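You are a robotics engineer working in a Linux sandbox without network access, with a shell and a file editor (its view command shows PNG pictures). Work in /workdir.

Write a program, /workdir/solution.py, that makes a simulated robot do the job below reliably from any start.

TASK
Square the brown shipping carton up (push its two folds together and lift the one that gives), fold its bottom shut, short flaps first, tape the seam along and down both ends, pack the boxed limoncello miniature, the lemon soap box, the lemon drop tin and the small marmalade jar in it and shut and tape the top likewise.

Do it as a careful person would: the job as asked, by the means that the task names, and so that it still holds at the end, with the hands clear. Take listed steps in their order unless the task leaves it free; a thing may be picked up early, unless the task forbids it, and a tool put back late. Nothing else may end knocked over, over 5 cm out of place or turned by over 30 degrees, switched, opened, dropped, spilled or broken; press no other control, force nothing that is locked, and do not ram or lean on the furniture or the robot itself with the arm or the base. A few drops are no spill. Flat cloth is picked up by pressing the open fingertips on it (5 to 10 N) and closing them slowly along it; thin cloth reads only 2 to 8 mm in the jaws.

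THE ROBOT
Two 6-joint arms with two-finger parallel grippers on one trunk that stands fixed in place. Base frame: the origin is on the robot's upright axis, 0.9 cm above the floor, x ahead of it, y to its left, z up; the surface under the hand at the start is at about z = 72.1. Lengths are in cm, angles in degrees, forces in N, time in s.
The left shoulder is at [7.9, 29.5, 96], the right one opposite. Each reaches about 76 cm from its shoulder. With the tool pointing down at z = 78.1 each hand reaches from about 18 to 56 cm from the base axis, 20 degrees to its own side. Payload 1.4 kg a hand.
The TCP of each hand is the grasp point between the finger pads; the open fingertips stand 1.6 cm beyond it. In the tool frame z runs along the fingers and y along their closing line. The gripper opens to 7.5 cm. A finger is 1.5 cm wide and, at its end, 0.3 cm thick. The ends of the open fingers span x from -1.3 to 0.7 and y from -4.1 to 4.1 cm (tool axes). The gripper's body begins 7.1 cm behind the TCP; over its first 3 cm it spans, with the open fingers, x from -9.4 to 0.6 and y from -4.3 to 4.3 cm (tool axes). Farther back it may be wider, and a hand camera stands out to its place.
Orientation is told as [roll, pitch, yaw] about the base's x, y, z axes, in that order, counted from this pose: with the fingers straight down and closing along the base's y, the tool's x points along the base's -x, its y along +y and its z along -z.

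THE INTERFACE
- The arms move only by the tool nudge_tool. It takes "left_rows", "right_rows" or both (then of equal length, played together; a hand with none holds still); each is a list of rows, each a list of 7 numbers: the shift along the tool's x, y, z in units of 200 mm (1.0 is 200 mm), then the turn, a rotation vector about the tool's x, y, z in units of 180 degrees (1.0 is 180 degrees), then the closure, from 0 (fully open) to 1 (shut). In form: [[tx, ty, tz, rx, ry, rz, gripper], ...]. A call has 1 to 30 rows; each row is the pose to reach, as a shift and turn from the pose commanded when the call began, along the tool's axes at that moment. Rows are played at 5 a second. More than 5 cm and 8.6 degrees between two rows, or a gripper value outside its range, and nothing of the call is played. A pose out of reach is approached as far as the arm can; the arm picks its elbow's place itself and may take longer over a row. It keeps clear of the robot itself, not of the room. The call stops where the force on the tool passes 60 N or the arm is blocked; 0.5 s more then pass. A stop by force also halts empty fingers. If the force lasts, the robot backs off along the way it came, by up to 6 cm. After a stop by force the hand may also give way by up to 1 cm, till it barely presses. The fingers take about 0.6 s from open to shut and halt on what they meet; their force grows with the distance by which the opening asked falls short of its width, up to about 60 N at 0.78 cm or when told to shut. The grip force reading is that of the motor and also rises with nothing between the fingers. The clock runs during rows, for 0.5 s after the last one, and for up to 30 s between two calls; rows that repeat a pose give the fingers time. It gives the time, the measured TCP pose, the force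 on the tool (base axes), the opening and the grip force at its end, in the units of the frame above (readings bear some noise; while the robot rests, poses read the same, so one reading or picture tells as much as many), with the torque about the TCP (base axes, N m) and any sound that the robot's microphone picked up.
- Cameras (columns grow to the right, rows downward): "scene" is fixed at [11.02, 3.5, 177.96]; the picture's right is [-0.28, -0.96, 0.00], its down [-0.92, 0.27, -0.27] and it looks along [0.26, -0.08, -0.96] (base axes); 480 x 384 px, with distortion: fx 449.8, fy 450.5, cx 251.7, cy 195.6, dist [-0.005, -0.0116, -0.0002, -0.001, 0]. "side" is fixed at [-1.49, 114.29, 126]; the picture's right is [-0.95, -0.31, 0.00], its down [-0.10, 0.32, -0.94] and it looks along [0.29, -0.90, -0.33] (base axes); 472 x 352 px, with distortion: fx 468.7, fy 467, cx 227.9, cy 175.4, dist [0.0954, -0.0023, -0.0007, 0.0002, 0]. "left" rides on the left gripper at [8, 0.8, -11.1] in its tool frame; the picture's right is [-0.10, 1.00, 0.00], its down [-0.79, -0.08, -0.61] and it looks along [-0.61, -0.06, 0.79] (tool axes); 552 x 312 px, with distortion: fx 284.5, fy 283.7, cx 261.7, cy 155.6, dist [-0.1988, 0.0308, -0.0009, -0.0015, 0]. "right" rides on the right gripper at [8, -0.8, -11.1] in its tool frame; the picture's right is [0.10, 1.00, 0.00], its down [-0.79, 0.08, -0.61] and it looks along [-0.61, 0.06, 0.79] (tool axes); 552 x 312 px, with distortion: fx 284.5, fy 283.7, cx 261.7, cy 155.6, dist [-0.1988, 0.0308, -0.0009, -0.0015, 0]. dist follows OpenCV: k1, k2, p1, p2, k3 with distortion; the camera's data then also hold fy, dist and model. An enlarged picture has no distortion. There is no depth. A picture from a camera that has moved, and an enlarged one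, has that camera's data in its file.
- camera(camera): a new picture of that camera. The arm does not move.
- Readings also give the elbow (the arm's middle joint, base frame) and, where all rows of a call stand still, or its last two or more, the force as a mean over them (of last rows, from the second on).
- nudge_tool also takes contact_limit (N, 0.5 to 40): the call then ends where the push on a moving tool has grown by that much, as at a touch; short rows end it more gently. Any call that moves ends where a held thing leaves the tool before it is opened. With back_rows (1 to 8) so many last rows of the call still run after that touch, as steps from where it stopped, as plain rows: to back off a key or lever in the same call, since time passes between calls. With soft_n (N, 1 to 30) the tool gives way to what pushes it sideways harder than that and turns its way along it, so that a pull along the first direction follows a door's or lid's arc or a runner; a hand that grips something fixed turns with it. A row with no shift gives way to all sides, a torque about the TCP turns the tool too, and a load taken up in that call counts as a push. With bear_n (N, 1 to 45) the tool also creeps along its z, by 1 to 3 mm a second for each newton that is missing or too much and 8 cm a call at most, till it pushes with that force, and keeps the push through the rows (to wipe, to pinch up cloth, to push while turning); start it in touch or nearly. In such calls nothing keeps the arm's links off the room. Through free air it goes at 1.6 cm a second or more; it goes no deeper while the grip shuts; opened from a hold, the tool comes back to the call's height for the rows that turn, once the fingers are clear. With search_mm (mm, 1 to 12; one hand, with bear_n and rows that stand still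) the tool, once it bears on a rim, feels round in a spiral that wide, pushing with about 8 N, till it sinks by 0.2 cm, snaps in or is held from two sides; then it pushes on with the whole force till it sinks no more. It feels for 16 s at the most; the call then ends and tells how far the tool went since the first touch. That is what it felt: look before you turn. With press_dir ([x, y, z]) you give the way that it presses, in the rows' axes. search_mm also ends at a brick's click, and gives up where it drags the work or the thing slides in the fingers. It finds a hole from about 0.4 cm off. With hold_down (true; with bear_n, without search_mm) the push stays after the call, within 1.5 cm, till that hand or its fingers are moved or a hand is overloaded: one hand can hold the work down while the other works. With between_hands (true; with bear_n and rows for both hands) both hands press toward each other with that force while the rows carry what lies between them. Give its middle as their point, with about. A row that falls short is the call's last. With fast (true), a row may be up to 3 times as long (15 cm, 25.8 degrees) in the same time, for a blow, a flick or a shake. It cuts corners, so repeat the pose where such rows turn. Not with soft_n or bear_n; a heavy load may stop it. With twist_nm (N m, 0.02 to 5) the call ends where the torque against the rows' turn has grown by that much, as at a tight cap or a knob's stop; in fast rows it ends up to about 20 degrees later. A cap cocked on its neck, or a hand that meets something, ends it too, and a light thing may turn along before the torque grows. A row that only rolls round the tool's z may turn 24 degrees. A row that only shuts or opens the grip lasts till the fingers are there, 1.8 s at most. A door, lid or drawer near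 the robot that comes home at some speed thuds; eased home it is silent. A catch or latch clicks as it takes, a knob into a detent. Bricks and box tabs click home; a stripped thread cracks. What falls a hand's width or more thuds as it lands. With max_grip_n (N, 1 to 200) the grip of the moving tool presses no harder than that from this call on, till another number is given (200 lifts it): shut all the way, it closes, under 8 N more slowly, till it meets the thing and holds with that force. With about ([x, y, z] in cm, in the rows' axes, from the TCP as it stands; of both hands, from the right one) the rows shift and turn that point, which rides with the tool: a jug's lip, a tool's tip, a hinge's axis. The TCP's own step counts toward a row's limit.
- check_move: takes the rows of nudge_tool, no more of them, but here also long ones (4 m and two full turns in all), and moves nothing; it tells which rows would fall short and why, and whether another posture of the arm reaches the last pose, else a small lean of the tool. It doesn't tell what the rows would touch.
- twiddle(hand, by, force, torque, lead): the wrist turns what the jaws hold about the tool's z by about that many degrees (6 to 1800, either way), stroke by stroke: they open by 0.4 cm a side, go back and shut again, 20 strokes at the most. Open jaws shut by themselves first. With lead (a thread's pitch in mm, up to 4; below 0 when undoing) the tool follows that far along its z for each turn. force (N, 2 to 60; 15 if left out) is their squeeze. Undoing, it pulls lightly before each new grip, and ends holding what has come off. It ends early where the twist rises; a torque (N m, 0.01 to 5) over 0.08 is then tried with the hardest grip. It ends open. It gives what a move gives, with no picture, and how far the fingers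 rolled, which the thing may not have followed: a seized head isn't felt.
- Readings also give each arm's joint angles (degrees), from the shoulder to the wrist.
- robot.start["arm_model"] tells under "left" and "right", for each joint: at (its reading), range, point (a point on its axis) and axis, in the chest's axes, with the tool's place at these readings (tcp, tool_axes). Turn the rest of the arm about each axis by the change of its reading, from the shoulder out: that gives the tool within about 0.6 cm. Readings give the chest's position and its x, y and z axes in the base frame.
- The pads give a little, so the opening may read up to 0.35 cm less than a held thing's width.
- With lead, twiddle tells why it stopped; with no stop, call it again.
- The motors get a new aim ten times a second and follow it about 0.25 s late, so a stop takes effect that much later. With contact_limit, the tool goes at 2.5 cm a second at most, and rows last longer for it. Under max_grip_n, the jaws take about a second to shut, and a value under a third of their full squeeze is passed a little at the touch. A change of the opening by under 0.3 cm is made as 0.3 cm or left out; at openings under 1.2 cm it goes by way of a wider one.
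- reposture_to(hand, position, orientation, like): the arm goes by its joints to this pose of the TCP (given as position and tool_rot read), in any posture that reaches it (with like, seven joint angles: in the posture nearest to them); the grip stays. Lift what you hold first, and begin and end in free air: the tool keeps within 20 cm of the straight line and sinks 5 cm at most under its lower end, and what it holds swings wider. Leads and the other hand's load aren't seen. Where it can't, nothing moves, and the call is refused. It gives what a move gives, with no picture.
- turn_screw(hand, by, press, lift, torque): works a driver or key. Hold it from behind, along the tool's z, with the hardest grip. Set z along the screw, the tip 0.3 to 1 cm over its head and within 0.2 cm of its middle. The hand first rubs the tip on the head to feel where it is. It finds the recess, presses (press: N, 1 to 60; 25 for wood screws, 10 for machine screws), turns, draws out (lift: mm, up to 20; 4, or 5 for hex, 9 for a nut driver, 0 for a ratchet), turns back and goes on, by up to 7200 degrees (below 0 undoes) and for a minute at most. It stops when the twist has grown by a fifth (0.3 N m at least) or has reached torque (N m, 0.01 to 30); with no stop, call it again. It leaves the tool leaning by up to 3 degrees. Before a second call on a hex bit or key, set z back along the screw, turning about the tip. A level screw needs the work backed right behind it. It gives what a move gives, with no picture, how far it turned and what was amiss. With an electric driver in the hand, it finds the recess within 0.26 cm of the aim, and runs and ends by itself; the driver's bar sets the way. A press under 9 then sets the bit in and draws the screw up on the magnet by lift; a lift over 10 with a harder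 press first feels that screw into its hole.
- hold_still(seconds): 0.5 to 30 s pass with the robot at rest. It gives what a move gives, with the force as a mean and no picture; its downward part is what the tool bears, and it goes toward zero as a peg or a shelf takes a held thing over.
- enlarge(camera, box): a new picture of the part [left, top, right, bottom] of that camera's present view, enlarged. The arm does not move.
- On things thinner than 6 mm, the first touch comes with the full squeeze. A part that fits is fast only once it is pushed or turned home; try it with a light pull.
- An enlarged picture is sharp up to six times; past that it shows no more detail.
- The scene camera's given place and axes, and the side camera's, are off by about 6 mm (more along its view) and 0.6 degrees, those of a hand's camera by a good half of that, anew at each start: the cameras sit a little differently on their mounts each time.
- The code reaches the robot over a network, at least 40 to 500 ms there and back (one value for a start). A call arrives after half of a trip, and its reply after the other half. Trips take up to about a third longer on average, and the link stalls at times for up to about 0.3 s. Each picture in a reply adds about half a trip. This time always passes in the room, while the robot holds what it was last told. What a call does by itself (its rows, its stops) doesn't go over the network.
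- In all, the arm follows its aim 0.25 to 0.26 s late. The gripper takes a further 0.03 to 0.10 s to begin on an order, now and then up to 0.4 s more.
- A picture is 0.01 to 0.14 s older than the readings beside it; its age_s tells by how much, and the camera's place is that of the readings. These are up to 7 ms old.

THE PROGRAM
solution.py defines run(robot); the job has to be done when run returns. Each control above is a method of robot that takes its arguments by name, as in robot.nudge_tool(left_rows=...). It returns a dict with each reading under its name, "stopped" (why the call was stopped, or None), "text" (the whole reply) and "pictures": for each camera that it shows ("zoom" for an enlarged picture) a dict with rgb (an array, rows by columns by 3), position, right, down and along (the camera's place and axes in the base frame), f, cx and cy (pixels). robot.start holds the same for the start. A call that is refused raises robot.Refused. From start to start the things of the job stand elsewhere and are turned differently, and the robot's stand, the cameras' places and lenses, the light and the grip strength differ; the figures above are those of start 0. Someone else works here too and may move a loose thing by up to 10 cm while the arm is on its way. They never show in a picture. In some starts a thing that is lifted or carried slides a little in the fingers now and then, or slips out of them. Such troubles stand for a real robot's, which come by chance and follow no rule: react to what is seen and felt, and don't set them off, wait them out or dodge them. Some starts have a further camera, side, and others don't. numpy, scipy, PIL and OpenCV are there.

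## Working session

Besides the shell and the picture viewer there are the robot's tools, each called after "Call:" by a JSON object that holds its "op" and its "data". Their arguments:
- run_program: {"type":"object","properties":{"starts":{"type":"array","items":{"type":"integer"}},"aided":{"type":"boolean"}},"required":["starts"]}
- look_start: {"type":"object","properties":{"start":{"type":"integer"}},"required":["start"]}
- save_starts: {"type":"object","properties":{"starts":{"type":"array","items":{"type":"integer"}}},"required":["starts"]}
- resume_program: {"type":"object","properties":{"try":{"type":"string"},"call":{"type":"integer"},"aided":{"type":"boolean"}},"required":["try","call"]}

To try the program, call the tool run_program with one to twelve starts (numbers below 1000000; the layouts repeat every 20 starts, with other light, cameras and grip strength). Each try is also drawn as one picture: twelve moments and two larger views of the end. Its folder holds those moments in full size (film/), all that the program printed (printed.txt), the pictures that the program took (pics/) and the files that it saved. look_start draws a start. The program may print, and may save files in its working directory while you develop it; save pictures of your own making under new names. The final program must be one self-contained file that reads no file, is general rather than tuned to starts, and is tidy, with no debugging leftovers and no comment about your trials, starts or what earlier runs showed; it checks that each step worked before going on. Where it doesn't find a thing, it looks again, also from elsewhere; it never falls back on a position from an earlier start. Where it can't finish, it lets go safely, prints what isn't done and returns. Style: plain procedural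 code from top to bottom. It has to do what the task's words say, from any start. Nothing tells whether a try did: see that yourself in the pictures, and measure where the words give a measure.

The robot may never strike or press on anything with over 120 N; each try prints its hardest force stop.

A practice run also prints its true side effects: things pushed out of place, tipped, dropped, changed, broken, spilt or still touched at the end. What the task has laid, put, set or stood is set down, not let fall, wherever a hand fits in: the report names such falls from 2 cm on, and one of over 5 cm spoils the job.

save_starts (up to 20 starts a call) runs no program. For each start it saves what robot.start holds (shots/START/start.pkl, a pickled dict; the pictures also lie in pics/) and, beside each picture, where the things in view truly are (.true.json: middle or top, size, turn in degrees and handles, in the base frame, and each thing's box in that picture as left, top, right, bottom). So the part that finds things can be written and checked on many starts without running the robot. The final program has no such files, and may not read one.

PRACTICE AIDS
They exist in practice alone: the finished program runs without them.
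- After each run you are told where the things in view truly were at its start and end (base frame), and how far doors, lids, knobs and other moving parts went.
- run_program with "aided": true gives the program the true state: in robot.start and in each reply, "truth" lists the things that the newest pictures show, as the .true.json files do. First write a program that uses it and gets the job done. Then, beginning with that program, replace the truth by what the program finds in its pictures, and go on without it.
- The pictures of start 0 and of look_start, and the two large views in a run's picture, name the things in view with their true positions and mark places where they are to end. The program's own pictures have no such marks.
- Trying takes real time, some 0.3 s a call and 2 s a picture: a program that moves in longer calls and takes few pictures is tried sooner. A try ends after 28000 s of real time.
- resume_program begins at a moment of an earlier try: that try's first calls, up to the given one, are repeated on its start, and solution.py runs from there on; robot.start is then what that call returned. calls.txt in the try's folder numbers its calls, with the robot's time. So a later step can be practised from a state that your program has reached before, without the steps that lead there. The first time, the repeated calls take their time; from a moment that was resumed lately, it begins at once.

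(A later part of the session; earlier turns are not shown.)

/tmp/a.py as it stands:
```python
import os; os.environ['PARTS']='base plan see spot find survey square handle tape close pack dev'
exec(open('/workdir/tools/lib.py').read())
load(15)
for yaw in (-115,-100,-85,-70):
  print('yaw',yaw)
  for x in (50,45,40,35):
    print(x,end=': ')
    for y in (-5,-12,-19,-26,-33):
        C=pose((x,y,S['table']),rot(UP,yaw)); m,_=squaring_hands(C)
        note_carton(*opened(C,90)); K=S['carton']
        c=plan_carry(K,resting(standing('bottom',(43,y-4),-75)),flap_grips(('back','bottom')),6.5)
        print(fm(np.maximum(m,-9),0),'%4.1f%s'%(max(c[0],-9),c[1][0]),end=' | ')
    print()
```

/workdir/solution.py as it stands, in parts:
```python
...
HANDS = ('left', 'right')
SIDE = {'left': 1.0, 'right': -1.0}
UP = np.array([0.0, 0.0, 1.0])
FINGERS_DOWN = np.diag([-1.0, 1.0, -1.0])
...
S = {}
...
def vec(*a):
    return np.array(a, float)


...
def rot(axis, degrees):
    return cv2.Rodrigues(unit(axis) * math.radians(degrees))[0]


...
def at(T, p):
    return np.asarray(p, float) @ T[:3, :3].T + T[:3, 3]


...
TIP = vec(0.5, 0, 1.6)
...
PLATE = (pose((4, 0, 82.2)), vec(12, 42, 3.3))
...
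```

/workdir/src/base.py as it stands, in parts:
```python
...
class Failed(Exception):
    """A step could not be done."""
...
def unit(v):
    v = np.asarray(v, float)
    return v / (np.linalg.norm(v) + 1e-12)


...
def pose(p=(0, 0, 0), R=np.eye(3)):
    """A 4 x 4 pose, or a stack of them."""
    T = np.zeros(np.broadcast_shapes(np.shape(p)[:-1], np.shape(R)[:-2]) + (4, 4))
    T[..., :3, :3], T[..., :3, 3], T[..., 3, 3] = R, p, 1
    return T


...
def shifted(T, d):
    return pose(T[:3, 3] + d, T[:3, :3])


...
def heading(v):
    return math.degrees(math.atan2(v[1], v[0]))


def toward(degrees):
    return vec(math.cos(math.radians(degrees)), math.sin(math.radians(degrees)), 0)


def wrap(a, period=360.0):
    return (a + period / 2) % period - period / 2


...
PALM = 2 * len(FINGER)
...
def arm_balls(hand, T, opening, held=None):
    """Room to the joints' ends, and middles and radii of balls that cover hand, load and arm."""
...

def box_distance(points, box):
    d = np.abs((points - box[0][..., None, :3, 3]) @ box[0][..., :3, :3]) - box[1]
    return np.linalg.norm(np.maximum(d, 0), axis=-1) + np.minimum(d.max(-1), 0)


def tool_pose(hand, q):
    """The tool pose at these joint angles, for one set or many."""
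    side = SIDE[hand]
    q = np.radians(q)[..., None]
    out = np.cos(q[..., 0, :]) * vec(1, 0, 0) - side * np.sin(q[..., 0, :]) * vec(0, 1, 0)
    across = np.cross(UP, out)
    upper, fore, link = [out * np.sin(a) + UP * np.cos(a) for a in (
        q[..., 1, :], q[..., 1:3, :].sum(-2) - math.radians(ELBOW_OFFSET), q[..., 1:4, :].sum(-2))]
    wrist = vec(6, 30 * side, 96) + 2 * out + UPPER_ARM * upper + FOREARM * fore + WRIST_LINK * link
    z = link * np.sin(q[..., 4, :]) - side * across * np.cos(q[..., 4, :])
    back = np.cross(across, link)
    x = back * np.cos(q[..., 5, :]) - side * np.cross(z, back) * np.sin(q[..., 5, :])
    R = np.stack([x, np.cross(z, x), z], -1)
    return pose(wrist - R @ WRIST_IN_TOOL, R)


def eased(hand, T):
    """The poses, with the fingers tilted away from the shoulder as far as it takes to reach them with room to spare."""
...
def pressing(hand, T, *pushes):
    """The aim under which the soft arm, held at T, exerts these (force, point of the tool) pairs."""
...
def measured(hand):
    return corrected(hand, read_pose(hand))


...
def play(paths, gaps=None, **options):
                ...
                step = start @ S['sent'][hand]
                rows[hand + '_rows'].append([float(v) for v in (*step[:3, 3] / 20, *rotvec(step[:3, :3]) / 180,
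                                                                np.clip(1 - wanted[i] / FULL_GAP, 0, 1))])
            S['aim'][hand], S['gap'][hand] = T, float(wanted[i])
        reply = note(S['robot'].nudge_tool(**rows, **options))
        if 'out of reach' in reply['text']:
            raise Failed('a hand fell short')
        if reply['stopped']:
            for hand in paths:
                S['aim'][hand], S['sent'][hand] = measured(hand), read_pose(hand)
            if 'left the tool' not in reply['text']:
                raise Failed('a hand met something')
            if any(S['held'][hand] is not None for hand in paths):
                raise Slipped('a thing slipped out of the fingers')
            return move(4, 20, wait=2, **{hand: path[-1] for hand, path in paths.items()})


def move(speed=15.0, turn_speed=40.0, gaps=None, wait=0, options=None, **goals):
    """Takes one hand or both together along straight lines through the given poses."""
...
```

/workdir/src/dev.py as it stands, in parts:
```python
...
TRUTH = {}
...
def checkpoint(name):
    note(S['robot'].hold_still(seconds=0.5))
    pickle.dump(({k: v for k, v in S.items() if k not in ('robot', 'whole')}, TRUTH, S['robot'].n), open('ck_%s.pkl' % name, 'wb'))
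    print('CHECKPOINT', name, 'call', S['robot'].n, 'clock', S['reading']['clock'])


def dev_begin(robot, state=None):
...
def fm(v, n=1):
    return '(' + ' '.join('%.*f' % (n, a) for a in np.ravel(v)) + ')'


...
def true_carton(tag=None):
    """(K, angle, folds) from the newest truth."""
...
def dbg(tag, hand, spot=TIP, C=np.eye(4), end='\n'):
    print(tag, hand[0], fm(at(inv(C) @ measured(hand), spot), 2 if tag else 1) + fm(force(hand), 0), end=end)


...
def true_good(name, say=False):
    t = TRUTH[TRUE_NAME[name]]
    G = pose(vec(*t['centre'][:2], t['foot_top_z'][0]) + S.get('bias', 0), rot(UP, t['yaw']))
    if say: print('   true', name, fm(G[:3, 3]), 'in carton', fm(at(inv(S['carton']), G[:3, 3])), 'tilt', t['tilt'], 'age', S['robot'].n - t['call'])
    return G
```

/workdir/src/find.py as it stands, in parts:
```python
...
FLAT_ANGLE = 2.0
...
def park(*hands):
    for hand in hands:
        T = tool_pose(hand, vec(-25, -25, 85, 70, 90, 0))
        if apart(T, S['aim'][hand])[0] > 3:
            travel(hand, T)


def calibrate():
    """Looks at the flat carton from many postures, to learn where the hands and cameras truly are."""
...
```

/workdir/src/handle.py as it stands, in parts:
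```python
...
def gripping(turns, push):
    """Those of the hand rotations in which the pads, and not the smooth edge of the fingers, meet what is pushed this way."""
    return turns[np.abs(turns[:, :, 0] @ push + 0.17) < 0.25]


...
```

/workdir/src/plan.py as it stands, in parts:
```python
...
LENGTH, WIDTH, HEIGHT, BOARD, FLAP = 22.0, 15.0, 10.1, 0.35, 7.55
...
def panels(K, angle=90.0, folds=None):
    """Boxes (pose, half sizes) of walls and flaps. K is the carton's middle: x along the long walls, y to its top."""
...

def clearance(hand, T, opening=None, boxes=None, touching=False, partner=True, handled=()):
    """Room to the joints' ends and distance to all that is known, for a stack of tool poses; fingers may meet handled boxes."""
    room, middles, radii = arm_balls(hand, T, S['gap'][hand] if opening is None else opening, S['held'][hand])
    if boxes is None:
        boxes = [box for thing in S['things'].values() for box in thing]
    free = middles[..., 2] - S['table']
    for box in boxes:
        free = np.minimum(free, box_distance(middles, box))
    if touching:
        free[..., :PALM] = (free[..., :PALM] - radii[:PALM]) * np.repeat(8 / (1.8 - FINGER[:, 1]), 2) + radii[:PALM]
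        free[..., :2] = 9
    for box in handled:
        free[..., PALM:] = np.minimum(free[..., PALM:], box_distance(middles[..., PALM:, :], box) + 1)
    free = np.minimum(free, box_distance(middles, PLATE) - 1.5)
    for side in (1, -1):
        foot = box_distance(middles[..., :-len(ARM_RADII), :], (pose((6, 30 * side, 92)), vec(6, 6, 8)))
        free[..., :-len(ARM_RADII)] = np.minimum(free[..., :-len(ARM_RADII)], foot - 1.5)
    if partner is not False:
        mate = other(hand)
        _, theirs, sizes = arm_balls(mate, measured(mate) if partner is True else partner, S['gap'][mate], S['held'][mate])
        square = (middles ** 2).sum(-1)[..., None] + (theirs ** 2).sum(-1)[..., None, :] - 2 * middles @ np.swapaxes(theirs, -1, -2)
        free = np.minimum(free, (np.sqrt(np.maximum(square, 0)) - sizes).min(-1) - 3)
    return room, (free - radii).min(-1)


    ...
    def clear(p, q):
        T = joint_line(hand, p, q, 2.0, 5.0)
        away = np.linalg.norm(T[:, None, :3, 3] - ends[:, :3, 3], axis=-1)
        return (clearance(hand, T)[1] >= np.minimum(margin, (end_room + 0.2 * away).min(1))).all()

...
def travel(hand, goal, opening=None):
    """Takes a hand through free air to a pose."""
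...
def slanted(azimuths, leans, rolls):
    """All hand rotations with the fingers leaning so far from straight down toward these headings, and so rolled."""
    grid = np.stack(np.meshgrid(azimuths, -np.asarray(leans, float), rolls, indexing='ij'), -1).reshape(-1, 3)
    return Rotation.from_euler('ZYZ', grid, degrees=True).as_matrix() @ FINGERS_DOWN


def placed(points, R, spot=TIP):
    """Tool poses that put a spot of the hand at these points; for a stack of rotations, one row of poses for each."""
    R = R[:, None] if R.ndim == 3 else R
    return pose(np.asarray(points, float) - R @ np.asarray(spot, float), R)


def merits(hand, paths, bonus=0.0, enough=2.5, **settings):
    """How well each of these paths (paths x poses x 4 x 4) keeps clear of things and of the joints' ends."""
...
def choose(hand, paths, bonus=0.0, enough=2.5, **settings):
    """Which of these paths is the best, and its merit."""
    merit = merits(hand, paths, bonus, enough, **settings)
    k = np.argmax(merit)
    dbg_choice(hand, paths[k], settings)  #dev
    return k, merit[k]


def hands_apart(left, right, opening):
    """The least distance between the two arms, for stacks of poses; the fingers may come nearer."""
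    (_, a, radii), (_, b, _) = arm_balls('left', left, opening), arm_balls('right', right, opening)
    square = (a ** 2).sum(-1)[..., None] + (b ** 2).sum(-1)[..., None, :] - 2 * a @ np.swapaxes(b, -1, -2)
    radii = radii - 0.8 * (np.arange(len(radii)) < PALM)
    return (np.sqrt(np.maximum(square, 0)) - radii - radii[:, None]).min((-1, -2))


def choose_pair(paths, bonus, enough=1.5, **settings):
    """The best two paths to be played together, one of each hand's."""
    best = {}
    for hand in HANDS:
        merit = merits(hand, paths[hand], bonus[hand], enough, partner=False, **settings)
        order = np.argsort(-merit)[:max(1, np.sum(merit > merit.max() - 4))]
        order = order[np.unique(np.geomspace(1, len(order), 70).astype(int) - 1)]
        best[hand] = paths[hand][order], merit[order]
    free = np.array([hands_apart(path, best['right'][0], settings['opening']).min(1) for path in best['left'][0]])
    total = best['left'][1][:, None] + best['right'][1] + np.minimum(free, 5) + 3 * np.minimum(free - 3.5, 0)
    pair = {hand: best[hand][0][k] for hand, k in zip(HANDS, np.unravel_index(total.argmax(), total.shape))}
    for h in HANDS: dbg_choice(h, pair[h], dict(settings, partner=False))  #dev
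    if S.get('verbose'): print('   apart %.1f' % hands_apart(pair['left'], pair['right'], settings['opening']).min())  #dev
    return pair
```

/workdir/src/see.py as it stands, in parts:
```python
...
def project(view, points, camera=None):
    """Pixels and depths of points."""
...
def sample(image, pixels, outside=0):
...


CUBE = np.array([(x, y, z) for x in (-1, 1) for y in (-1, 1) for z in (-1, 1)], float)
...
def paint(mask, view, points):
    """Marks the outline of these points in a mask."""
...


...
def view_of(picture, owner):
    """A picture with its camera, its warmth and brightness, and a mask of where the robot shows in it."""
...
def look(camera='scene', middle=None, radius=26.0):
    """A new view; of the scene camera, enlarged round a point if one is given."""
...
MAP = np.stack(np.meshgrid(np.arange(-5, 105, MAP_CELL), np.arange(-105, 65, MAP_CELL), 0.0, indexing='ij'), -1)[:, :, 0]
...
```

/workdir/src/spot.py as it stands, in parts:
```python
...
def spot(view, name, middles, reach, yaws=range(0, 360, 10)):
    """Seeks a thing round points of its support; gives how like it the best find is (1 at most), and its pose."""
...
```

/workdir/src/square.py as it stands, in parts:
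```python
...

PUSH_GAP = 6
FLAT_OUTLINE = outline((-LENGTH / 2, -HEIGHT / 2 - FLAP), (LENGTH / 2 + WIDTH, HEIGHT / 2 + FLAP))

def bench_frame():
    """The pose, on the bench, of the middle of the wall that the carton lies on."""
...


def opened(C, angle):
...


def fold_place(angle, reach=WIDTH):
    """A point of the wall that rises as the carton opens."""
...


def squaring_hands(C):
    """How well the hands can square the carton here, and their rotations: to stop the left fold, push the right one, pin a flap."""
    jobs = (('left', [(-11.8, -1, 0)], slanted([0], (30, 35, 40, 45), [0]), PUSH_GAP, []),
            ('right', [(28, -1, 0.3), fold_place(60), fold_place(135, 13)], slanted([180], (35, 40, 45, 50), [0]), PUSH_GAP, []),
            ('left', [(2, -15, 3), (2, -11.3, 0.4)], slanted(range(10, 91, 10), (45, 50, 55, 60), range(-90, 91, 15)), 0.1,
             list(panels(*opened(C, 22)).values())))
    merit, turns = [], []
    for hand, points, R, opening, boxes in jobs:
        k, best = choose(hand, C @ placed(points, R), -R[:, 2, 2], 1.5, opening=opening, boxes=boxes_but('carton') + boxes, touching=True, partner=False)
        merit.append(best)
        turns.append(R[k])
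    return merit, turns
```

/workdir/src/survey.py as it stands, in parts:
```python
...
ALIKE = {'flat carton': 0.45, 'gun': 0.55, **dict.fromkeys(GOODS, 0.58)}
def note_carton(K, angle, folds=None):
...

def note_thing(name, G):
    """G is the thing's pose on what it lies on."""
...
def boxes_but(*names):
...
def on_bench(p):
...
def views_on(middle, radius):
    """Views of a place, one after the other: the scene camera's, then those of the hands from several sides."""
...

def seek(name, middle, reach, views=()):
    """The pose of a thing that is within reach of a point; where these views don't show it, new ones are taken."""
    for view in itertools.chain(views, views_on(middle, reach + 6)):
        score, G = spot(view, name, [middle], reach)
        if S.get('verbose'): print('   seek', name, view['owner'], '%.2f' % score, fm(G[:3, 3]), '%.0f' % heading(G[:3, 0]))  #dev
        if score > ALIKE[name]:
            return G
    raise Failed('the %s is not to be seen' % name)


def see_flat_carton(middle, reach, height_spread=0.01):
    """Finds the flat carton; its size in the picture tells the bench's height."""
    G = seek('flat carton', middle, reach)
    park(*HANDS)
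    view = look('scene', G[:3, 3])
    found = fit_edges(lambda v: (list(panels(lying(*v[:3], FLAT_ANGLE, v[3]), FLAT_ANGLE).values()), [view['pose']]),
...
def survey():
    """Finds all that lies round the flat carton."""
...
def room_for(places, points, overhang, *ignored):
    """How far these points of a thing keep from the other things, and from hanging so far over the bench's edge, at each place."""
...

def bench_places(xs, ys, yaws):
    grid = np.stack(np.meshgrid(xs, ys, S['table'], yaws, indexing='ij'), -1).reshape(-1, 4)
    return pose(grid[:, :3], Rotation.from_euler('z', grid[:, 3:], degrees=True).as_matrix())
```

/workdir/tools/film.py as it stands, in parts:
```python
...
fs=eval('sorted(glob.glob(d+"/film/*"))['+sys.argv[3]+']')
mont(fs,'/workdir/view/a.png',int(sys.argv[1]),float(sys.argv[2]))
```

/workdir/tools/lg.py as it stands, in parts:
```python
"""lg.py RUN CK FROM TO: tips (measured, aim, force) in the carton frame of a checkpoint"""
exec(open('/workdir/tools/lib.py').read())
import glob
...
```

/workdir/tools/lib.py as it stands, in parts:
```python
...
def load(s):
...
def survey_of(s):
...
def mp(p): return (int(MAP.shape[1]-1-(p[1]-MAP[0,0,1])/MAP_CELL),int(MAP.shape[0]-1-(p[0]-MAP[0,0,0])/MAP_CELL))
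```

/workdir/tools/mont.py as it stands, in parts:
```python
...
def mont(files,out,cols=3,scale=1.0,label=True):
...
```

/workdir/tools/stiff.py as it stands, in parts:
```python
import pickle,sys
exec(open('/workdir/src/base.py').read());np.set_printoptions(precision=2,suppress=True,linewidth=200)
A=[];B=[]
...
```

```bash
cd /workdir; python3 - <<'E'
p='/workdir/src/square.py'; s=open(p).read()
a=s.index('def squaring_hands')
s=s[:a]+'''def pushers(way):
    """Hand rotations in which the slanting, padded edge of the fingers faces this way along x, and overhangs a little."""
    R = slanted(range(0, 360, 15), range(8, 50, 8), range(0, 360, 15))
    padded, smooth = [np.degrees(np.arctan2(way * R[:, 0] @ edge, R[:, 2] @ edge)) for edge in (vec(-0.74, 0, -0.67), -UP)]
    return R[(np.abs(padded - 12) < 5) & (smooth < padded - 18)]


def squaring_hands(C):
    """How well the hands can square the carton here, and their rotations: to stop the left fold, push the right one, pin a flap."""
    jobs = (('left', [(-11.8, -1, 0)], pushers(1), []), ('right', [(28, -2, 0.3), fold_place(60), fold_place(135, 13)], pushers(-1), []),
            ('left', [(2, -15, 3), (2, -11.3, 0.4)], slanted(range(10, 91, 10), (45, 50, 55, 60), range(-90, 91, 15)),
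             list(panels(*opened(C, 22)).values())))
    merit, turns = [], []
    for hand, points, R, boxes in jobs:
        k, best = choose(hand, C @ placed(points, R), -R[:, 2, 2] if boxes else np.abs(R[:, 1, 1]), 1.5, opening=0.1,
                         boxes=boxes_but('carton') + boxes, touching=True, partner=False)
        merit.append(best)
        turns.append(R[k])
    return merit, turns
'''
open(p,'w').write(s)
E
sed -i 's/for yaw in (-115,-100,-85,-70)/for yaw in (-135,-120,-105,-90)/; s/(50,45,40,35)/(48,44,41,38)/; s/standing(.bottom.,(43,y-4),-75)/standing("bottom",(x-3,y),yaw+10)/' /tmp/a.py; time python3 /tmp/a.py
```

```text
yaw -135
48: (3 3 3)  1.3r | (3 3 3)  1.4r | (3 3 3)  1.6r | (1 3 3)  1.5r | (-9 3 3)  1.1r | 
44: (3 2 2)  1.4r | (3 3 3)  1.4r | (3 3 3)  1.4r | (3 3 3)  1.4r | (-9 3 3)  1.2r | 
41: (3 -2 2)  1.4r | (3 -6 2)  1.4r | (3 2 2)  1.5r | (3 3 2)  1.4r | (1 3 2)  0.9r | 
38: (3 -9 1)  0.7r | (3 -9 1)  0.7r | (3 -3 1)  0.9r | (3 3 1)  1.2r | (2 3 1)  0.6r | 
yaw -120
48: (3 3 3)  1.2r | (3 3 3)  1.3r | (3 3 3)  1.1r | (3 3 3)  0.9r | (-9 3 3) -0.2r | 
44: (3 3 2)  1.4r | (3 3 2)  1.4r | (3 3 2)  1.3r | (3 3 2)  0.8r | (3 3 2)  0.4r | 
41: (3 3 1)  0.6r | (3 3 1)  0.7r | (3 3 1)  0.8r | (3 3 1)  0.6r | (3 3 1) -0.4r | 
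38: (3 3 -2) -0.5r | (3 3 -2) -0.4r | (3 3 -2) -0.3r | (3 3 -2) -0.3r | (3 3 -2) -2.4r | 
yaw -105
48: (3 3 3)  0.8r | (3 3 3)  0.8r | (3 3 3) -0.0r | (3 3 3) -0.9r | (3 3 2) -1.2r | 
44: (3 3 1)  0.3r | (3 3 2)  0.3r | (3 3 2)  0.4r | (3 3 2)  0.0r | (3 3 1) -0.3r | 
41: (3 3 -2) -1.4r | (3 3 -2) -1.0l | (3 3 -2) -0.7r | (3 3 -2) -1.2r | (3 3 -2) -2.6r | 
38: (3 3 -4) -6.5l | (3 3 -4) -5.5l | (3 3 -4) -3.9l | (3 3 -4) -4.3l | (3 3 -4) -6.8r | 
yaw -90
48: (3 3 2)  0.3l | (3 3 2)  0.3l | (3 3 2) -0.7l | (3 3 2) -0.9r | (3 3 1) -4.7r | 
44: (3 3 1) -0.1l | (3 3 1) -0.1l | (3 3 1) -0.1r | (3 3 1) -0.5r | (3 3 -1) -4.8r | 
41: (3 3 -2) -4.4l | (3 3 -2) -4.3l | (3 3 -2) -4.2l | (3 3 -2) -4.7l | (3 3 -3) -6.1l | 
38: (3 3 -5) -8.9r | (3 3 -5) -9.0l | (3 3 -5) -9.0l | (3 3 -5) -9.0l | (3 3 -6) -9.0l | 
real	0m15.984s
user	0m15.430s
sys	0m0.724s
```

```bash
cd /workdir; python3 - <<'E'
p='/workdir/src/survey.py'; s=open(p).read()
a=s.index('def bench_places')
s=s[:a]+'''def grid_of(*values):
    return np.stack(np.meshgrid(*values, indexing='ij'), -1).reshape(-1, len(values)).astype(float)


def bench_pose(place):
    """The pose for a place (x, y, yaw) on the bench, or a stack of them."""
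    place = np.asarray(place, float)
    R = Rotation.from_euler('z', place[..., 2:].reshape(-1, 1), degrees=True).as_matrix().reshape(place.shape + (3,))
    return pose(place * (1, 1, 0) + S['table'] * UP, R)
'''
open(p,'w').write(s)
p='/workdir/src/square.py'; s=open(p).read()
s=s.replace('''PUSH_GAP = 6
''','')
s+='''

def squaring_place(now):
    """The best place to square the carton at, and how much better it is than the present one."""
    places = np.vstack([now, grid_of(np.arange(38, 56, 2), np.arange(-34, 1, 2), np.arange(-134, -79, 6))])
    needed = np.vstack([FLAT_OUTLINE, (-13, -1, 0.5), (29, -2, 0.5), *[(-16, y, 5) for y in range(-12, 13, 4)]])
    room = room_for(bench_pose(places), needed, 5 + 0.9 * np.maximum(needed[:, 0] - LENGTH / 2, 0), 'carton')
    merit = np.minimum(room, 2.5) + 2 * np.minimum(room - 1, 0) - np.linalg.norm((places - (46, -15, -118)) / (4, 12, 12), axis=1)
    merit[0] -= 9 * (abs(now[2] + 107) > 32)
    tried = [(merit[k] + np.minimum(squaring_hands(bench_pose(places[k]))[0], 2.3).sum(), k) for k in [0, *np.argsort(-merit)[:60]]]
    if S.get('verbose'): print('   squaring place', fm(places[max(tried)[1]], 0), '%.1f room %.1f; now' % (max(tried)[0], room[max(tried)[1]]), fm(now, 0), '%.1f' % tried[0][0])  #dev
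    return places[max(tried)[1]], max(tried)[0] - tried[0][0]


def slide_carton(now, goal):
    """A fingertip of each hand presses on the flat carton, and they slide it to the goal, or to a station on a clear way there."""
    detours = np.random.default_rng(0).normal(size=(600, 3)) * np.linspace(0, 1, 600)[:, None]
    stations = (now + goal) / 2 + detours * (6, 6, 12)
    ways = np.concatenate([np.linspace(now, stations, 8)[1:], np.linspace(stations, goal, 8)[1:-1]])
    room = room_for(bench_pose(ways), FLAT_OUTLINE, 14, 'carton')
    k = np.argmax(np.minimum(room, 1.5).sum(0) - 2 * np.linalg.norm(detours, axis=1))
    way = bench_pose(np.linspace(now, goal if np.linalg.norm(detours[k]) < 0.15 and abs(goal[2] - now[2]) < 60 else stations[k], 7))
    spots, turns, paths, bonus = grid_of((-8, -2, 4, 10, 15), (-9, -3, 3, 9), 0.8), gripping(slanted(range(0, 360, 20), (10, 20, 30, 40, 50), range(0, 360, 20)), -UP), {}, {}
    for hand in HANDS:
        aside = SIDE[hand] * (spots - (3, 0, 0)) @ way[3, 1, :3]
        paths[hand] = np.concatenate([placed([at(C, p) for C in way], turns) for p in spots[aside > 5]])
        bonus[hand] = np.repeat(aside[aside > 5] / 8, len(turns)) - paths[hand][:, 0, 2, 2]
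    paths = choose_pair(paths, bonus, 3, opening=0.1, touching=True, boxes=boxes_but('carton'))
    for hand in HANDS:
        travel(hand, eased(hand, shifted(paths[hand][0], 4 * UP)), 0.1)
    move(speed=4, wait=2, **{hand: [path[0], pressing(hand, path[0], (-8 * UP, TIP))] for hand, path in paths.items()})
    move(speed=5, wait=3, **{hand: [pressing(hand, B, (3.5 * unit(B[:3, 3] - A[:3, 3]) - 8 * UP, TIP)) for A, B in zip(path, path[1:])]
                             for hand, path in paths.items()})
    move(speed=8, **{hand: [measured(hand), eased(hand, shifted(measured(hand), 5 * UP))] for hand in HANDS})
    note_carton(*opened(way[-1], FLAT_ANGLE))
    see_flat_carton(on_bench(S['carton'][:3, 3]), 22)


def place_flat_carton(tolerance):
    """Slides the flat carton till it lies about as well for squaring as it can."""
    for _ in range(6):
        C = bench_frame()
        now = vec(*C[:2, 3], wrap(heading(C[:3, 0]) + 110) - 110)
        goal, gain = squaring_place(now)
        if gain < tolerance:
            break
        slide_carton(now, goal)


def push_folds():
    """The left hand stands against the left fold, while the right one pushes the other fold toward it and lifts it as it gives."""
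    C = bench_frame()
    (stop, push, _), along = squaring_hands(C)[1], C[:3, 0]
    stop = C @ placed((-12.1, -1, 0), stop)
    travel('left', eased('left', shifted(stop, 4 * UP - along)), 0.1)
    move(speed=5, left=[shifted(stop, UP - along), stop, pressing('left', stop, (-5 * UP, TIP))])
    travel('right', C @ placed((28, -1, 4), push), 0.1)
    move(speed=3, right=list(C @ placed([(28, -1, -0.1), (24, -1, -0.1)], push)))
    for angle, newtons in ((2, 24), (12, 24), (22, 21), (35, 16), (50, 12), (65, 10), (80, 8)):
        move(speed=4, wait=2, left=pressing('left', stop, (0.9 * newtons * along - 10 * UP, TIP)),
             right=pressing('right', C @ placed(fold_place(angle) - (1, 1, 0.6), push), (-newtons * along, TIP)))
        if S.get('verbose', 0) > 1: dbg('', 'left', TIP, C, ' '); dbg('', 'right', TIP, C, ' '); true_carton(str(angle))  #dev
    shot()  #dev
    move(speed=6, right=list(C @ placed([fold_place(45, 16), fold_place(20, 18)], push)))
    move(speed=8, left=[stop, eased('left', shifted(stop, 7 * UP - 2 * along))])
    note_carton(*opened(C, 25))
    park(*HANDS)
    see_carton(spread=2.5, angle_spread=15)


def overbend():
    """With the lower flap pinned, pushes the walls past square, farther each time, till they spring back no farther than square."""
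    C = bench_frame()
    _, push, pin = squaring_hands(C)[1]
    entry = list(C @ placed([(2, -16, 4), (2, -14, 1.5), (2, -11, 1.5), (2, -11, 0.3)], pin))
    travel('left', entry[0], 0.1)
    move(speed=4, left=entry[1:] + [pressing('left', entry[-1], (-22 * UP, TIP))])
    farthest = 125 if S['angle'] < 75 else 137
    for _ in range(4):
        angles = np.linspace(S['angle'] - 15, farthest, 9)
        way = list(C @ placed([fold_place(max(a, 4), np.interp(a, (30, 100), (15, 13))) - (0, 3, 0) for a in angles], push))
        travel('right', shifted(way[0], 3 * C[:3, 0]), 0.1)
        move(speed=7, wait=3, right=way)
        shot(); true_carton('pushed')  #dev
        move(speed=8, right=list(C @ placed([fold_place(a, r) - (0, 3, 0) for a, r in ((115, 13), (90, 13), (65, 14), (45, 20))], push)))
        note_carton(*opened(C, min(farthest - 54, 88)))
        park('right')
        see_carton(spread=2, angle_spread=12)
        if S['angle'] > 87 or S['angle'] < 50:
            break
        C, farthest = bench_frame(), min(farthest + 93 - S['angle'], 156)
    move(speed=6, left=entry[::-1])
    park('left')
    see_carton(angle_spread=5)
'''
open(p,'w').write(s)
E
cat > tools/sim.py <<'E'
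"""stand-in world for planning tests: exec after lib.py"""
import inspect as _i
LOG=[]
def _who():
    return next(f.function for f in _i.stack(0)[2:] if f.function not in('choose','choose_pair','best_hand','<dictcomp>','<listcomp>','dbg_choice'))
def dbg_choice(hand,path,settings):
    room,free=clearance(hand,path,**settings); LOG.append((_who(),hand,free.min(),room.min()))
class Ideal:
    def __init__(s,st): s.start=st; s.n=0
    def __getattr__(s,n):
        def c(**k):
            s.n+=1; r=dict(s.start); r['text']='clock'; r['heard']='rip snap'
            for h in HANDS:
                T=S['sent'][h]; r[h+'_position']=list(T[:3,3]); r[h+'_tool_rot']=list(Rotation.from_matrix(T[:3,:3]@FINGERS_DOWN).as_euler('xyz',degrees=True)); r[h+'_finger_gap']=S['gap'][h]
            return r
        return c
def nothing(*a,**k): return ''
shot=true_carton=checkpoint=fl=dbg=look=nothing
def see_carton(*a,**k): return S['carton']
def see_flat_carton(*a,**k): park(*HANDS)
def seek(name,*a,**k): return S['poses'][name]
def world(s,things=True):
    V,T,L=survey_of(s); S['robot']=Ideal(S['robot'].start); TRUTH.clear(); TRUTH.update(T); z=S['table']=L['ctr'][2]; LOG.clear()
    F,(yaw,d)=pickle.load(open(f'/workdir/tools/sv{s}.pkl','rb')); S['edge']=toward(yaw),d
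    if things:
        for n in GOODS: note_thing(n,true_good(n))
        for n in ('gun','leaflet','board'): note_thing(n,F[n])
    note_carton(*opened(pose(L['ctr'],rot(UP,L['yaw'])),2)); park(*HANDS)
def top_view(extra=()):
    im=np.full(MAP.shape[:2]+(3,),255,np.uint8); n,d=S['edge']; t=np.cross(UP,n); cv2.line(im,mp(d*n+100*t),mp(d*n-100*t),(255,0,255),1)
    for y in (30,-30): cv2.circle(im,mp((6,y)),105,(0,200,0),1)
    for b in boxes_but('carton')+[PLATE]: cv2.polylines(im,[cv2.convexHull(np.array([mp(p) for p in at(b[0],CUBE*b[1])]))],True,(0,0,0),1)
    for pts,c in extra: cv2.polylines(im,[cv2.convexHull(np.array([mp(p) for p in pts]))],True,c,1)
    return im
E
cat > /tmp/a.py <<'E'
exec(open('/workdir/tools/lib.py').read())
for s in range(20):
    V,T,L=survey_of(s); v=V['whole']; S['table']=L['ctr'][2]; TRUTH.clear(); TRUTH.update(T)
    F,e=pickle.load(open(f'/workdir/tools/sv{s}.pkl','rb')); paint(v['hidden'],v,at(F['flat carton'],LOOKS['flat carton'][2][0][1])); m=F['flat carton'][:3,3]
    sc,F['leaflet']=spot(v,'leaflet',[on_bench((x, y)) for x in (58, 74, 90) for y in range(-52, 30, 16)], 12, range(-140, -39, 8))
    sg,F['gun']=spot(v,'gun',[m-(0,35,0)],42)
    if sg<0.55: s2,F['gun']=max((spot(w,'gun',[m-(0,35,0)],42) for w in (V['right'],view_of(S['robot'].start['pictures']['scene'],'scene'))),key=lambda f:f[0]); print('other %.2f'%s2)
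    ss,G=spot(v,'soap box',[m+(0,35,0.85)],38)
    print(s,'leaflet %.2f'%sc,fm(F['leaflet'][:2,3],0),'%.0f'%heading(F['leaflet'][:3,0]),'gun %.2f'%sg,fm(F['gun'][:2,3],0),'%.0f'%heading(F['gun'][:3,0]),'soap %.2f'%ss,fm(G[:2,3]-T['lemon soap box']['centre'][:2]))
    pickle.dump((F,e),open(f'/workdir/tools/sv{s}.pkl','wb'))
E
time python3 /tmp/a.py
cat > /tmp/b.py <<'E'
exec(open('/workdir/tools/lib.py').read()); exec(open('/workdir/tools/sim.py').read())
ims=[]
for s in range(20):
    world(s); ex=[(at(bench_frame(),FLAT_OUTLINE),(200,200,200))]; t0=time.time(); print(s,end=' ')
    for _ in range(5):
        C = bench_frame(); now = vec(*C[:2, 3], wrap(heading(C[:3, 0]) + 110) - 110)
        goal, gain = squaring_place(now)
        if gain<1: break
        LOG.clear()
        try: slide_carton(now,goal)
        except Failed as e: print('FAIL',e,end=' '); break
        finally: print('slide',' '.join('%.1f/%.0f'%l[2:] for l in LOG),end='; ')
        ex.append((at(bench_frame(),FLAT_OUTLINE),(255,150,0)))
    ex.append((at(bench_frame(),FLAT_OUTLINE),(0,0,255))); print(fm(now,0),fm(squaring_hands(C)[0]),'%.0fs'%(time.time()-t0))
    im=top_view(ex); cv2.putText(im,str(s),(3,20),0,0.7,(255,0,0),2); ims.append(im)
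mont(ims,'/workdir/view/a.png',5,1)
E
python3 /tmp/b.py
```

```text
0 leaflet 0.57 (61 -27) -97 gun 0.80 (34 -53) 5 soap 0.78 (-0.2 -1.4)
1 leaflet 0.49 (71 -46) -104 gun 0.78 (43 -72) 6 soap 0.57 (-0.1 -0.2)
2 leaflet 0.54 (72 -48) -111 gun 0.80 (39 -72) -6 soap 0.77 (0.5 -0.2)
3 leaflet 0.53 (71 -29) -103 gun 0.77 (43 -60) -12 soap 0.74 (0.5 -1.3)
4 leaflet 0.52 (80 -8) -94 gun 0.78 (66 -44) 10 soap 0.74 (-0.8 0.1)
5 leaflet 0.53 (61 -26) -105 gun 0.79 (38 -51) -90 soap 0.77 (-0.5 1.3)
6 leaflet 0.53 (72 -31) -95 gun 0.76 (51 -60) 10 soap 0.72 (-0.3 -0.7)
7 leaflet 0.54 (78 0) -74 gun 0.78 (64 -36) 26 soap 0.77 (0.5 -0.1)
8 leaflet 0.57 (65 -30) -85 gun 0.79 (39 -50) -16 soap 0.79 (-0.5 0.0)
9 leaflet 0.54 (61 -25) -91 gun 0.79 (38 -47) 19 soap 0.72 (0.0 0.3)
10 leaflet 0.56 (80 -7) -67 gun 0.79 (65 -39) 47 soap 0.75 (-0.4 1.7)
11 leaflet 0.50 (83 -23) -98 gun 0.80 (57 -57) 11 soap 0.72 (0.6 0.9)
other 0.65
12 leaflet 0.56 (58 -47) -108 gun 0.47 (25 -69) -175 soap 0.69 (0.6 0.8)
13 leaflet 0.53 (69 -35) -92 gun 0.77 (45 -63) 20 soap 0.75 (0.4 -0.6)
14 leaflet 0.50 (68 -35) -101 gun 0.75 (42 -61) -6 soap 0.72 (0.4 0.0)
15 leaflet 0.55 (83 -16) -92 gun 0.82 (60 -50) -9 soap 0.77 (0.1 0.4)
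16 leaflet 0.50 (77 -23) -102 gun 0.81 (53 -52) 17 soap 0.73 (-0.2 -0.6)
17 leaflet 0.57 (67 -16) -78 gun 0.81 (50 -42) 16 soap 0.72 (-0.3 0.4)
18 leaflet 0.48 (58 -24) -90 gun 0.78 (36 -54) 21 soap 0.65 (0.6 0.8)
19 leaflet 0.50 (78 6) -63 gun 0.79 (71 -38) 60 soap 0.79 (2.0 1.4)
Still running in the background as job /tmp/bash_jobs.1000/f2fc8ff98293 (pid 8671).
real	4m9.235s
user	4m8.919s
sys	0m0.228s
```

View /workdir/view/a.png

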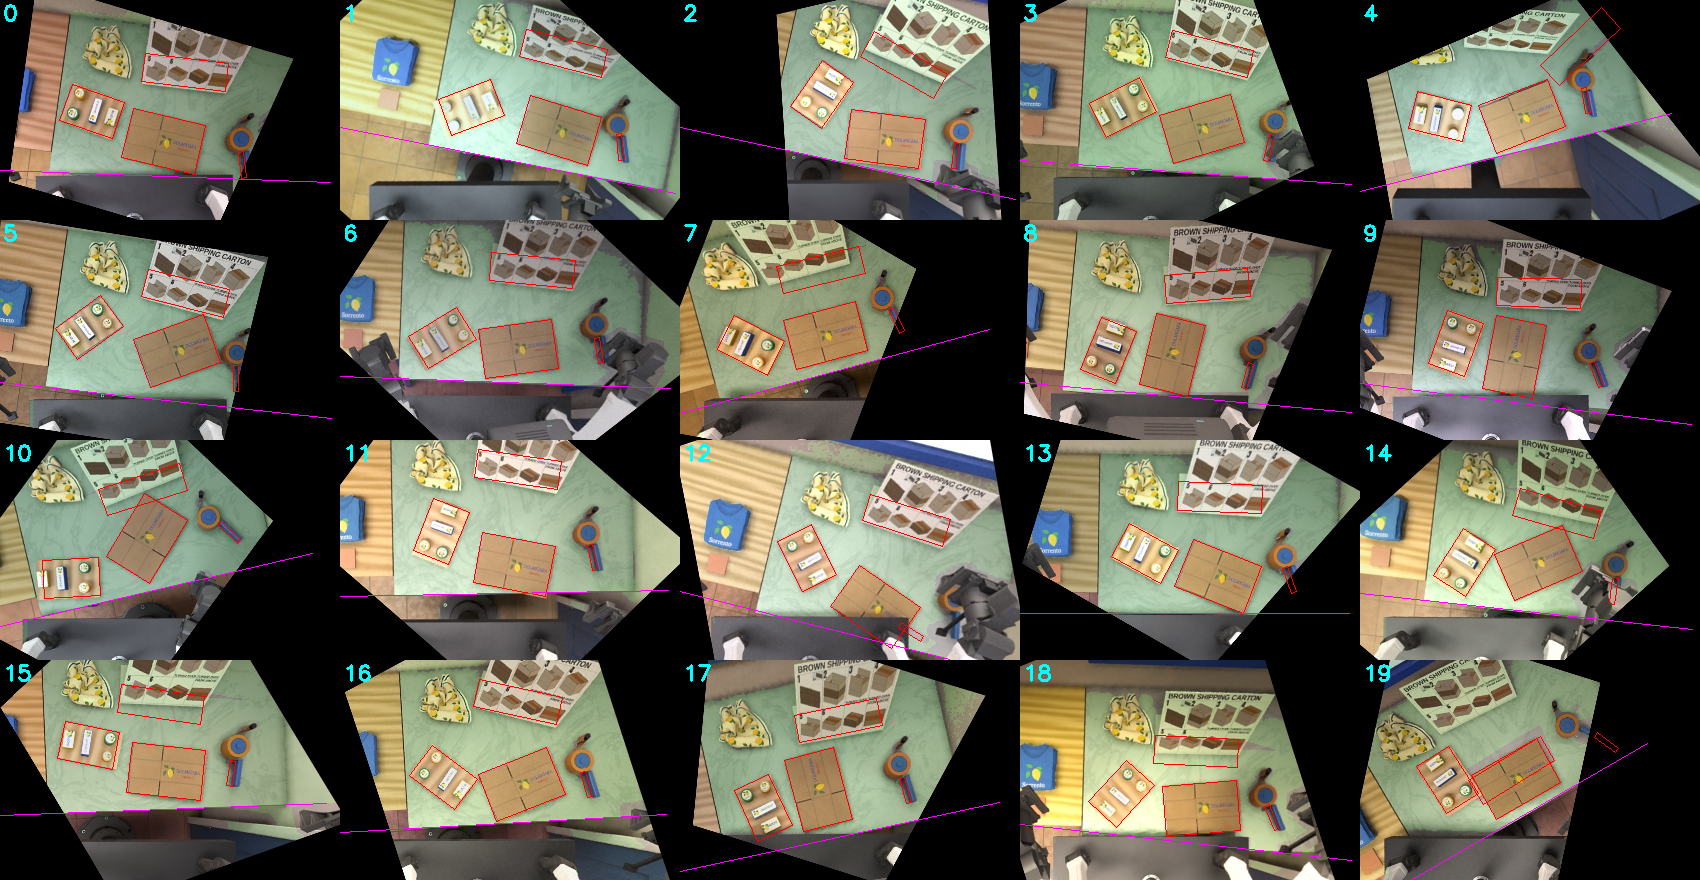

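```bash
tail -20 /tmp/bash_jobs.1000/f2fc8ff98293/stdout
```

```text
0 slide 4.8/37 7.1/46; (46 -12 -110) (2.9 2.8 2.4) 18s
1 slide 3.7/21 6.8/32; slide 4.3/24 7.1/48; (46 -32 -110) (2.5 2.9 2.5) 20s
2 slide 2.3/12 6.0/30; (46 -30 -116) (2.5 3.0 2.5) 14s
3 slide 6.1/30 6.0/37; slide 5.9/31 7.1/33; (46 -18 -116) (2.6 2.9 2.5) 25s
4 slide 6.4/33 6.1/29; (46 -14 -116) (2.9 3.1 2.5) 15s
5 slide 5.0/28 7.1/42; (46 -14 -116) (2.6 2.8 2.5) 15s
6 slide 6.0/25 7.1/54; (46 -20 -116) (2.8 3.0 2.5) 16s
7 slide 6.1/47 6.6/35; (46 -14 -116) (3.0 3.1 2.5) 16s
8 slide 5.8/25 6.8/50; slide 5.6/28 7.1/52; (46 -10 -116) (2.9 2.8 2.5) 24s
9 slide 3.5/19 6.0/40; slide 5.1/23 6.3/52; (44 -12 -104) (2.9 2.6 1.5) 25s
10 slide 6.1/36 6.8/32; slide 6.0/32 7.1/26; (46 -14 -116) (3.0 3.1 2.5) 25s
11 slide 6.0/32 6.4/43; (46 -14 -116) (2.8 3.1 2.5) 18s
12 FAIL the left hand cannot reach [ 31. -22.  78.] [ 71.  53. 100. -23.  98. -93.] room 25.1 plate 1.8 slide -0.9/12 2.8/28; (25 -28 -126) (2.8 -4.5 -18.5) 8s
13 slide 4.2/24 7.1/62; (44 -28 -122) (2.4 3.0 2.4) 17s
14 slide 5.1/27 6.0/40; slide 3.7/31 6.4/38; (46 -18 -116) (2.8 3.0 2.5) 25s
15 slide 7.1/47 6.5/37; (46 -14 -116) (2.8 3.1 2.5) 16s
16 slide 6.6/33 6.0/36; slide 3.7/19 6.4/54; (46 -22 -122) (2.8 3.1 2.6) 24s
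17 slide 3.2/31 5.7/24; slide 6.6/33 7.1/32; slide 5.6/40 6.8/55; (44 -14 -128) (2.9 2.9 2.5) 32s
18 slide 5.1/23 6.0/37; (44 -18 -92) (2.9 2.5 0.7) 14s
19 slide 6.6/28 6.0/40; (46 -14 -116) (3.0 3.1 2.4) 15s
```

View /workdir/view/a.png

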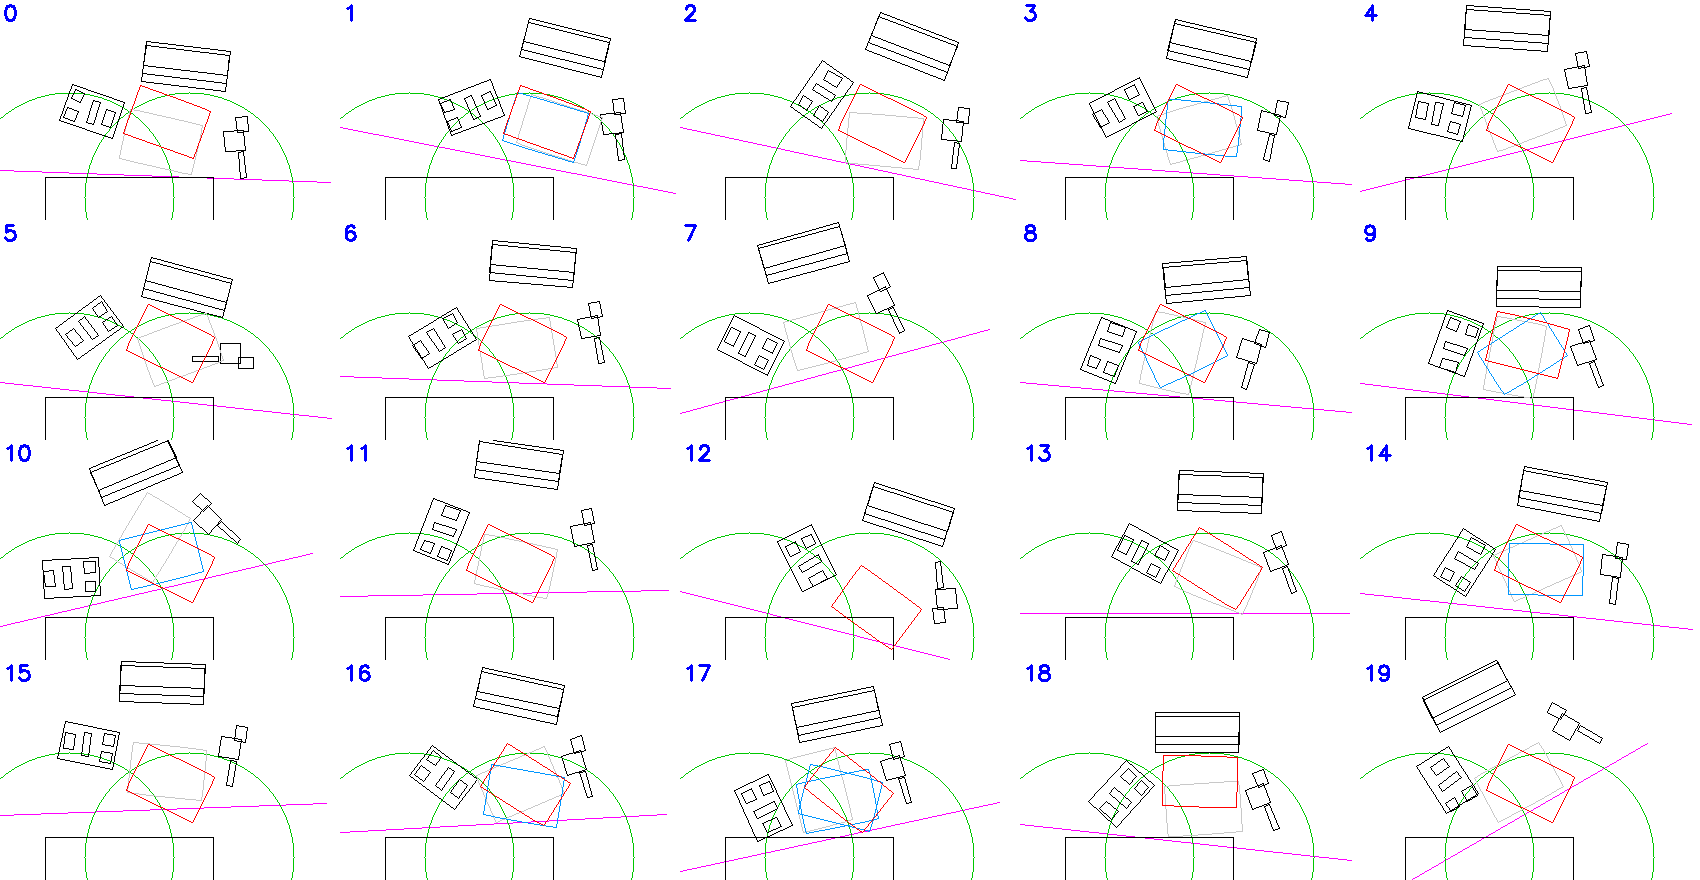

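```bash
cd /workdir; python3 - <<'E'
p='/workdir/src/base.py'; s=open(p).read()
a=s.index('def box_distance'); b=s.index('def tool_pose')
s=s[:a]+'''def box_distance(points, box):
    """How far points are outside a box (pose, half sizes); inside it, below zero."""
    T = np.asarray(box[0], points.dtype)[..., None, :3, :]
    x, y, z = (points[..., k] - T[..., k, 3] for k in range(3))
    a, b, c = (np.abs(x * T[..., 0, k] + y * T[..., 1, k] + z * T[..., 2, k]) - float(box[1][k]) for k in range(3))
    return np.sqrt(np.maximum(a, 0) ** 2 + np.maximum(b, 0) ** 2 + np.maximum(c, 0) ** 2) + np.minimum(np.maximum(np.maximum(a, b), c), 0)


'''+s[b:]
open(p,'w').write(s)
p='/workdir/src/plan.py'; s=open(p).read()
s=s.replace("""    free = middles[..., 2] - S['table']
""","""    middles = np.moveaxis(np.ascontiguousarray(np.moveaxis(middles, -1, 0), np.float32), 0, -1)
    free = middles[..., 2] - float(S['table'])
""")
s=s.replace("""    free = np.array([hands_apart(path, best['right'][0], settings['opening']).min(1) for path in best['left'][0]])
""","""    free = hands_apart(best['left'][0], best['right'][0], settings['opening'])
""")
a=s.index('def hands_apart'); b=s.index('def choose_pair')
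s=s[:a]+'''def hands_apart(lefts, rights, opening):
    """The least distance between the two arms, for each of the left paths with each of the right; the fingers may come nearer."""
    (_, ours, radii), (_, theirs, _) = arm_balls('left', lefts, opening), arm_balls('right', rights, opening)
    radii, theirs = np.float32(radii - 0.8 * (np.arange(len(radii)) < PALM)), np.float32(theirs)
    return np.array([(ball_distances(balls, theirs) - (radii + radii[:, None])).reshape(len(rights), -1).min(1) for balls in np.float32(ours)])


'''+s[b:]
s=s.replace("""        square = (middles ** 2).sum(-1)[..., None] + (theirs ** 2).sum(-1)[..., None, :] - 2 * middles @ np.swapaxes(theirs, -1, -2)
        free = np.minimum(free, (np.sqrt(np.maximum(square, 0)) - sizes).min(-1) - 3)""","""        free = np.minimum(free, (ball_distances(middles, np.float32(theirs)) - sizes).min(-1) - 3)""")
s=s.replace("def clearance(","""def ball_distances(a, b):
    return np.sqrt(np.abs((a ** 2).sum(-1)[..., None] + (b ** 2).sum(-1)[..., None, :] - 2 * a @ np.swapaxes(b, -1, -2).copy()))


def clearance(""")
s=s.replace("hands_apart(pair['left'], pair['right'], settings['opening']).min())","hands_apart(pair['left'][None], pair['right'][None], settings['opening']).min())").replace("if S.get('verbose'): print('   apart","if S.get('verbose', 0) > 1: print('   apart")
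open(p,'w').write(s)

p='/workdir/src/square.py'; s=open(p).read()
s=s.replace('aside > 5','aside > 3')
a=s.index("    for hand in HANDS:\n        travel(hand, eased(hand, shifted(paths[hand][0], 4"); 
s=s[:a]+"    paths = {hand: path for hand, path in paths.items() if merits(hand, path[None], opening=0.1, touching=True, boxes=boxes_but('carton')) > 1}\n"+s[a:].replace("    for hand in HANDS:\n        travel(hand, eased","    for hand in paths:\n        travel(hand, eased").replace("5 * UP))] for hand in HANDS})","5 * UP))] for hand in paths})")
s=s.replace("k = np.argmax(np.minimum(room, 1.5).sum(0) - 2 * np.linalg.norm(detours, axis=1))","k = np.argmax(np.minimum(room, 1).sum(0) - 2 * np.linalg.norm(detours, axis=1) ** 0.5)").replace("goal if np.linalg.norm(detours[k]) < 0.15 and","goal if k == 0 and")
open(p,'w').write(s)

p='/workdir/src/survey.py'; s=open(p).read()
a=s.index('def seek'); b=s.index('def see_flat_carton')
s=s[:a]+'''def seek(name, middle, reach, views=()):
    """The pose of a thing that is within reach of a point; where these views don't show enough of it, new ones are taken."""
    middle = np.array(middle)
    for view in itertools.chain(views, views_on(middle, reach + 8)):
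        score, G = spot(view, name, [middle], reach)
        hidden = sample(view['hidden'], project(view, at(G, [points.mean(0) for _, points in LOOKS[name][2]]))[0], 1)
        if S.get('verbose', 0) > (score > ALIKE[name]): print('   seek', name, view['owner'], '%.2f' % score, fm(G[:3, 3]), '%.0f' % heading(G[:3, 0]), hidden.sum())  #dev
        if score > ALIKE[name]:
            if not (hidden[0] and hidden[-1]):
                return G
            middle[:] = G[:3, 3]
    raise Failed('the %s is not to be seen' % name)


'''+s[b:]
open(p,'w').write(s)
E
cat > exp/s2.py <<'E'
#use base plan see spot find survey square handle tape close pack dev
def run(robot):
    robot=dev_begin(robot); S['verbose']=2
    park(*HANDS); S['whole']=look()
    see_flat_carton(on_bench((40,-20)),40,1); survey(); checkpoint('survey')
    place_flat_carton(4); true_carton('slid')
    calibrate(); survey(); place_flat_carton(1); true_carton('placed'); checkpoint('placed')
    push_folds(); true_carton('pushed'); checkpoint('open')
    overbend(); true_carton('square'); checkpoint('square')
E
cat > /tmp/b.py <<'E'
exec(open('/workdir/tools/lib.py').read()); exec(open('/workdir/tools/sim.py').read())
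import cProfile,pstats
def go():
  for s in (12,1,18):
    world(s); place_flat_carton(1); push_folds(); overbend(); print(s,fm(bench_frame()[:3,3]),S['robot'].n)
cProfile.run('go()','/tmp/prof'); pstats.Stats('/tmp/prof').sort_stats('tottime').print_stats(8)
E
python3 /tmp/b.py 2>&1 | cut -c1-150 | grep -v '^$'
```

```text
Traceback (most recent call last):
  File "/tmp/b.py", line 6, in <module>
    cProfile.run('go()','/tmp/prof'); pstats.Stats('/tmp/prof').sort_stats('tottime').print_stats(8)
    ~~~~~~~~~~~~^^^^^^^^^^^^^^^^^^^^
  File "<string>", line 1, in <module>
  File "/tmp/b.py", line 5, in go
    world(s); place_flat_carton(1); push_folds(); overbend(); print(s,fm(bench_frame()[:3,3]),S['robot'].n)
                                                  ~~~~~~~~^^
  File "square", line 117, in overbend
  File "base", line 312, in move
  File "base", line 271, in play
Failed: the left hand cannot reach [ 27. -15.  59.] [ 69.  79.  73.   8.  94. -37.] room 39.2 plate 1.8
```

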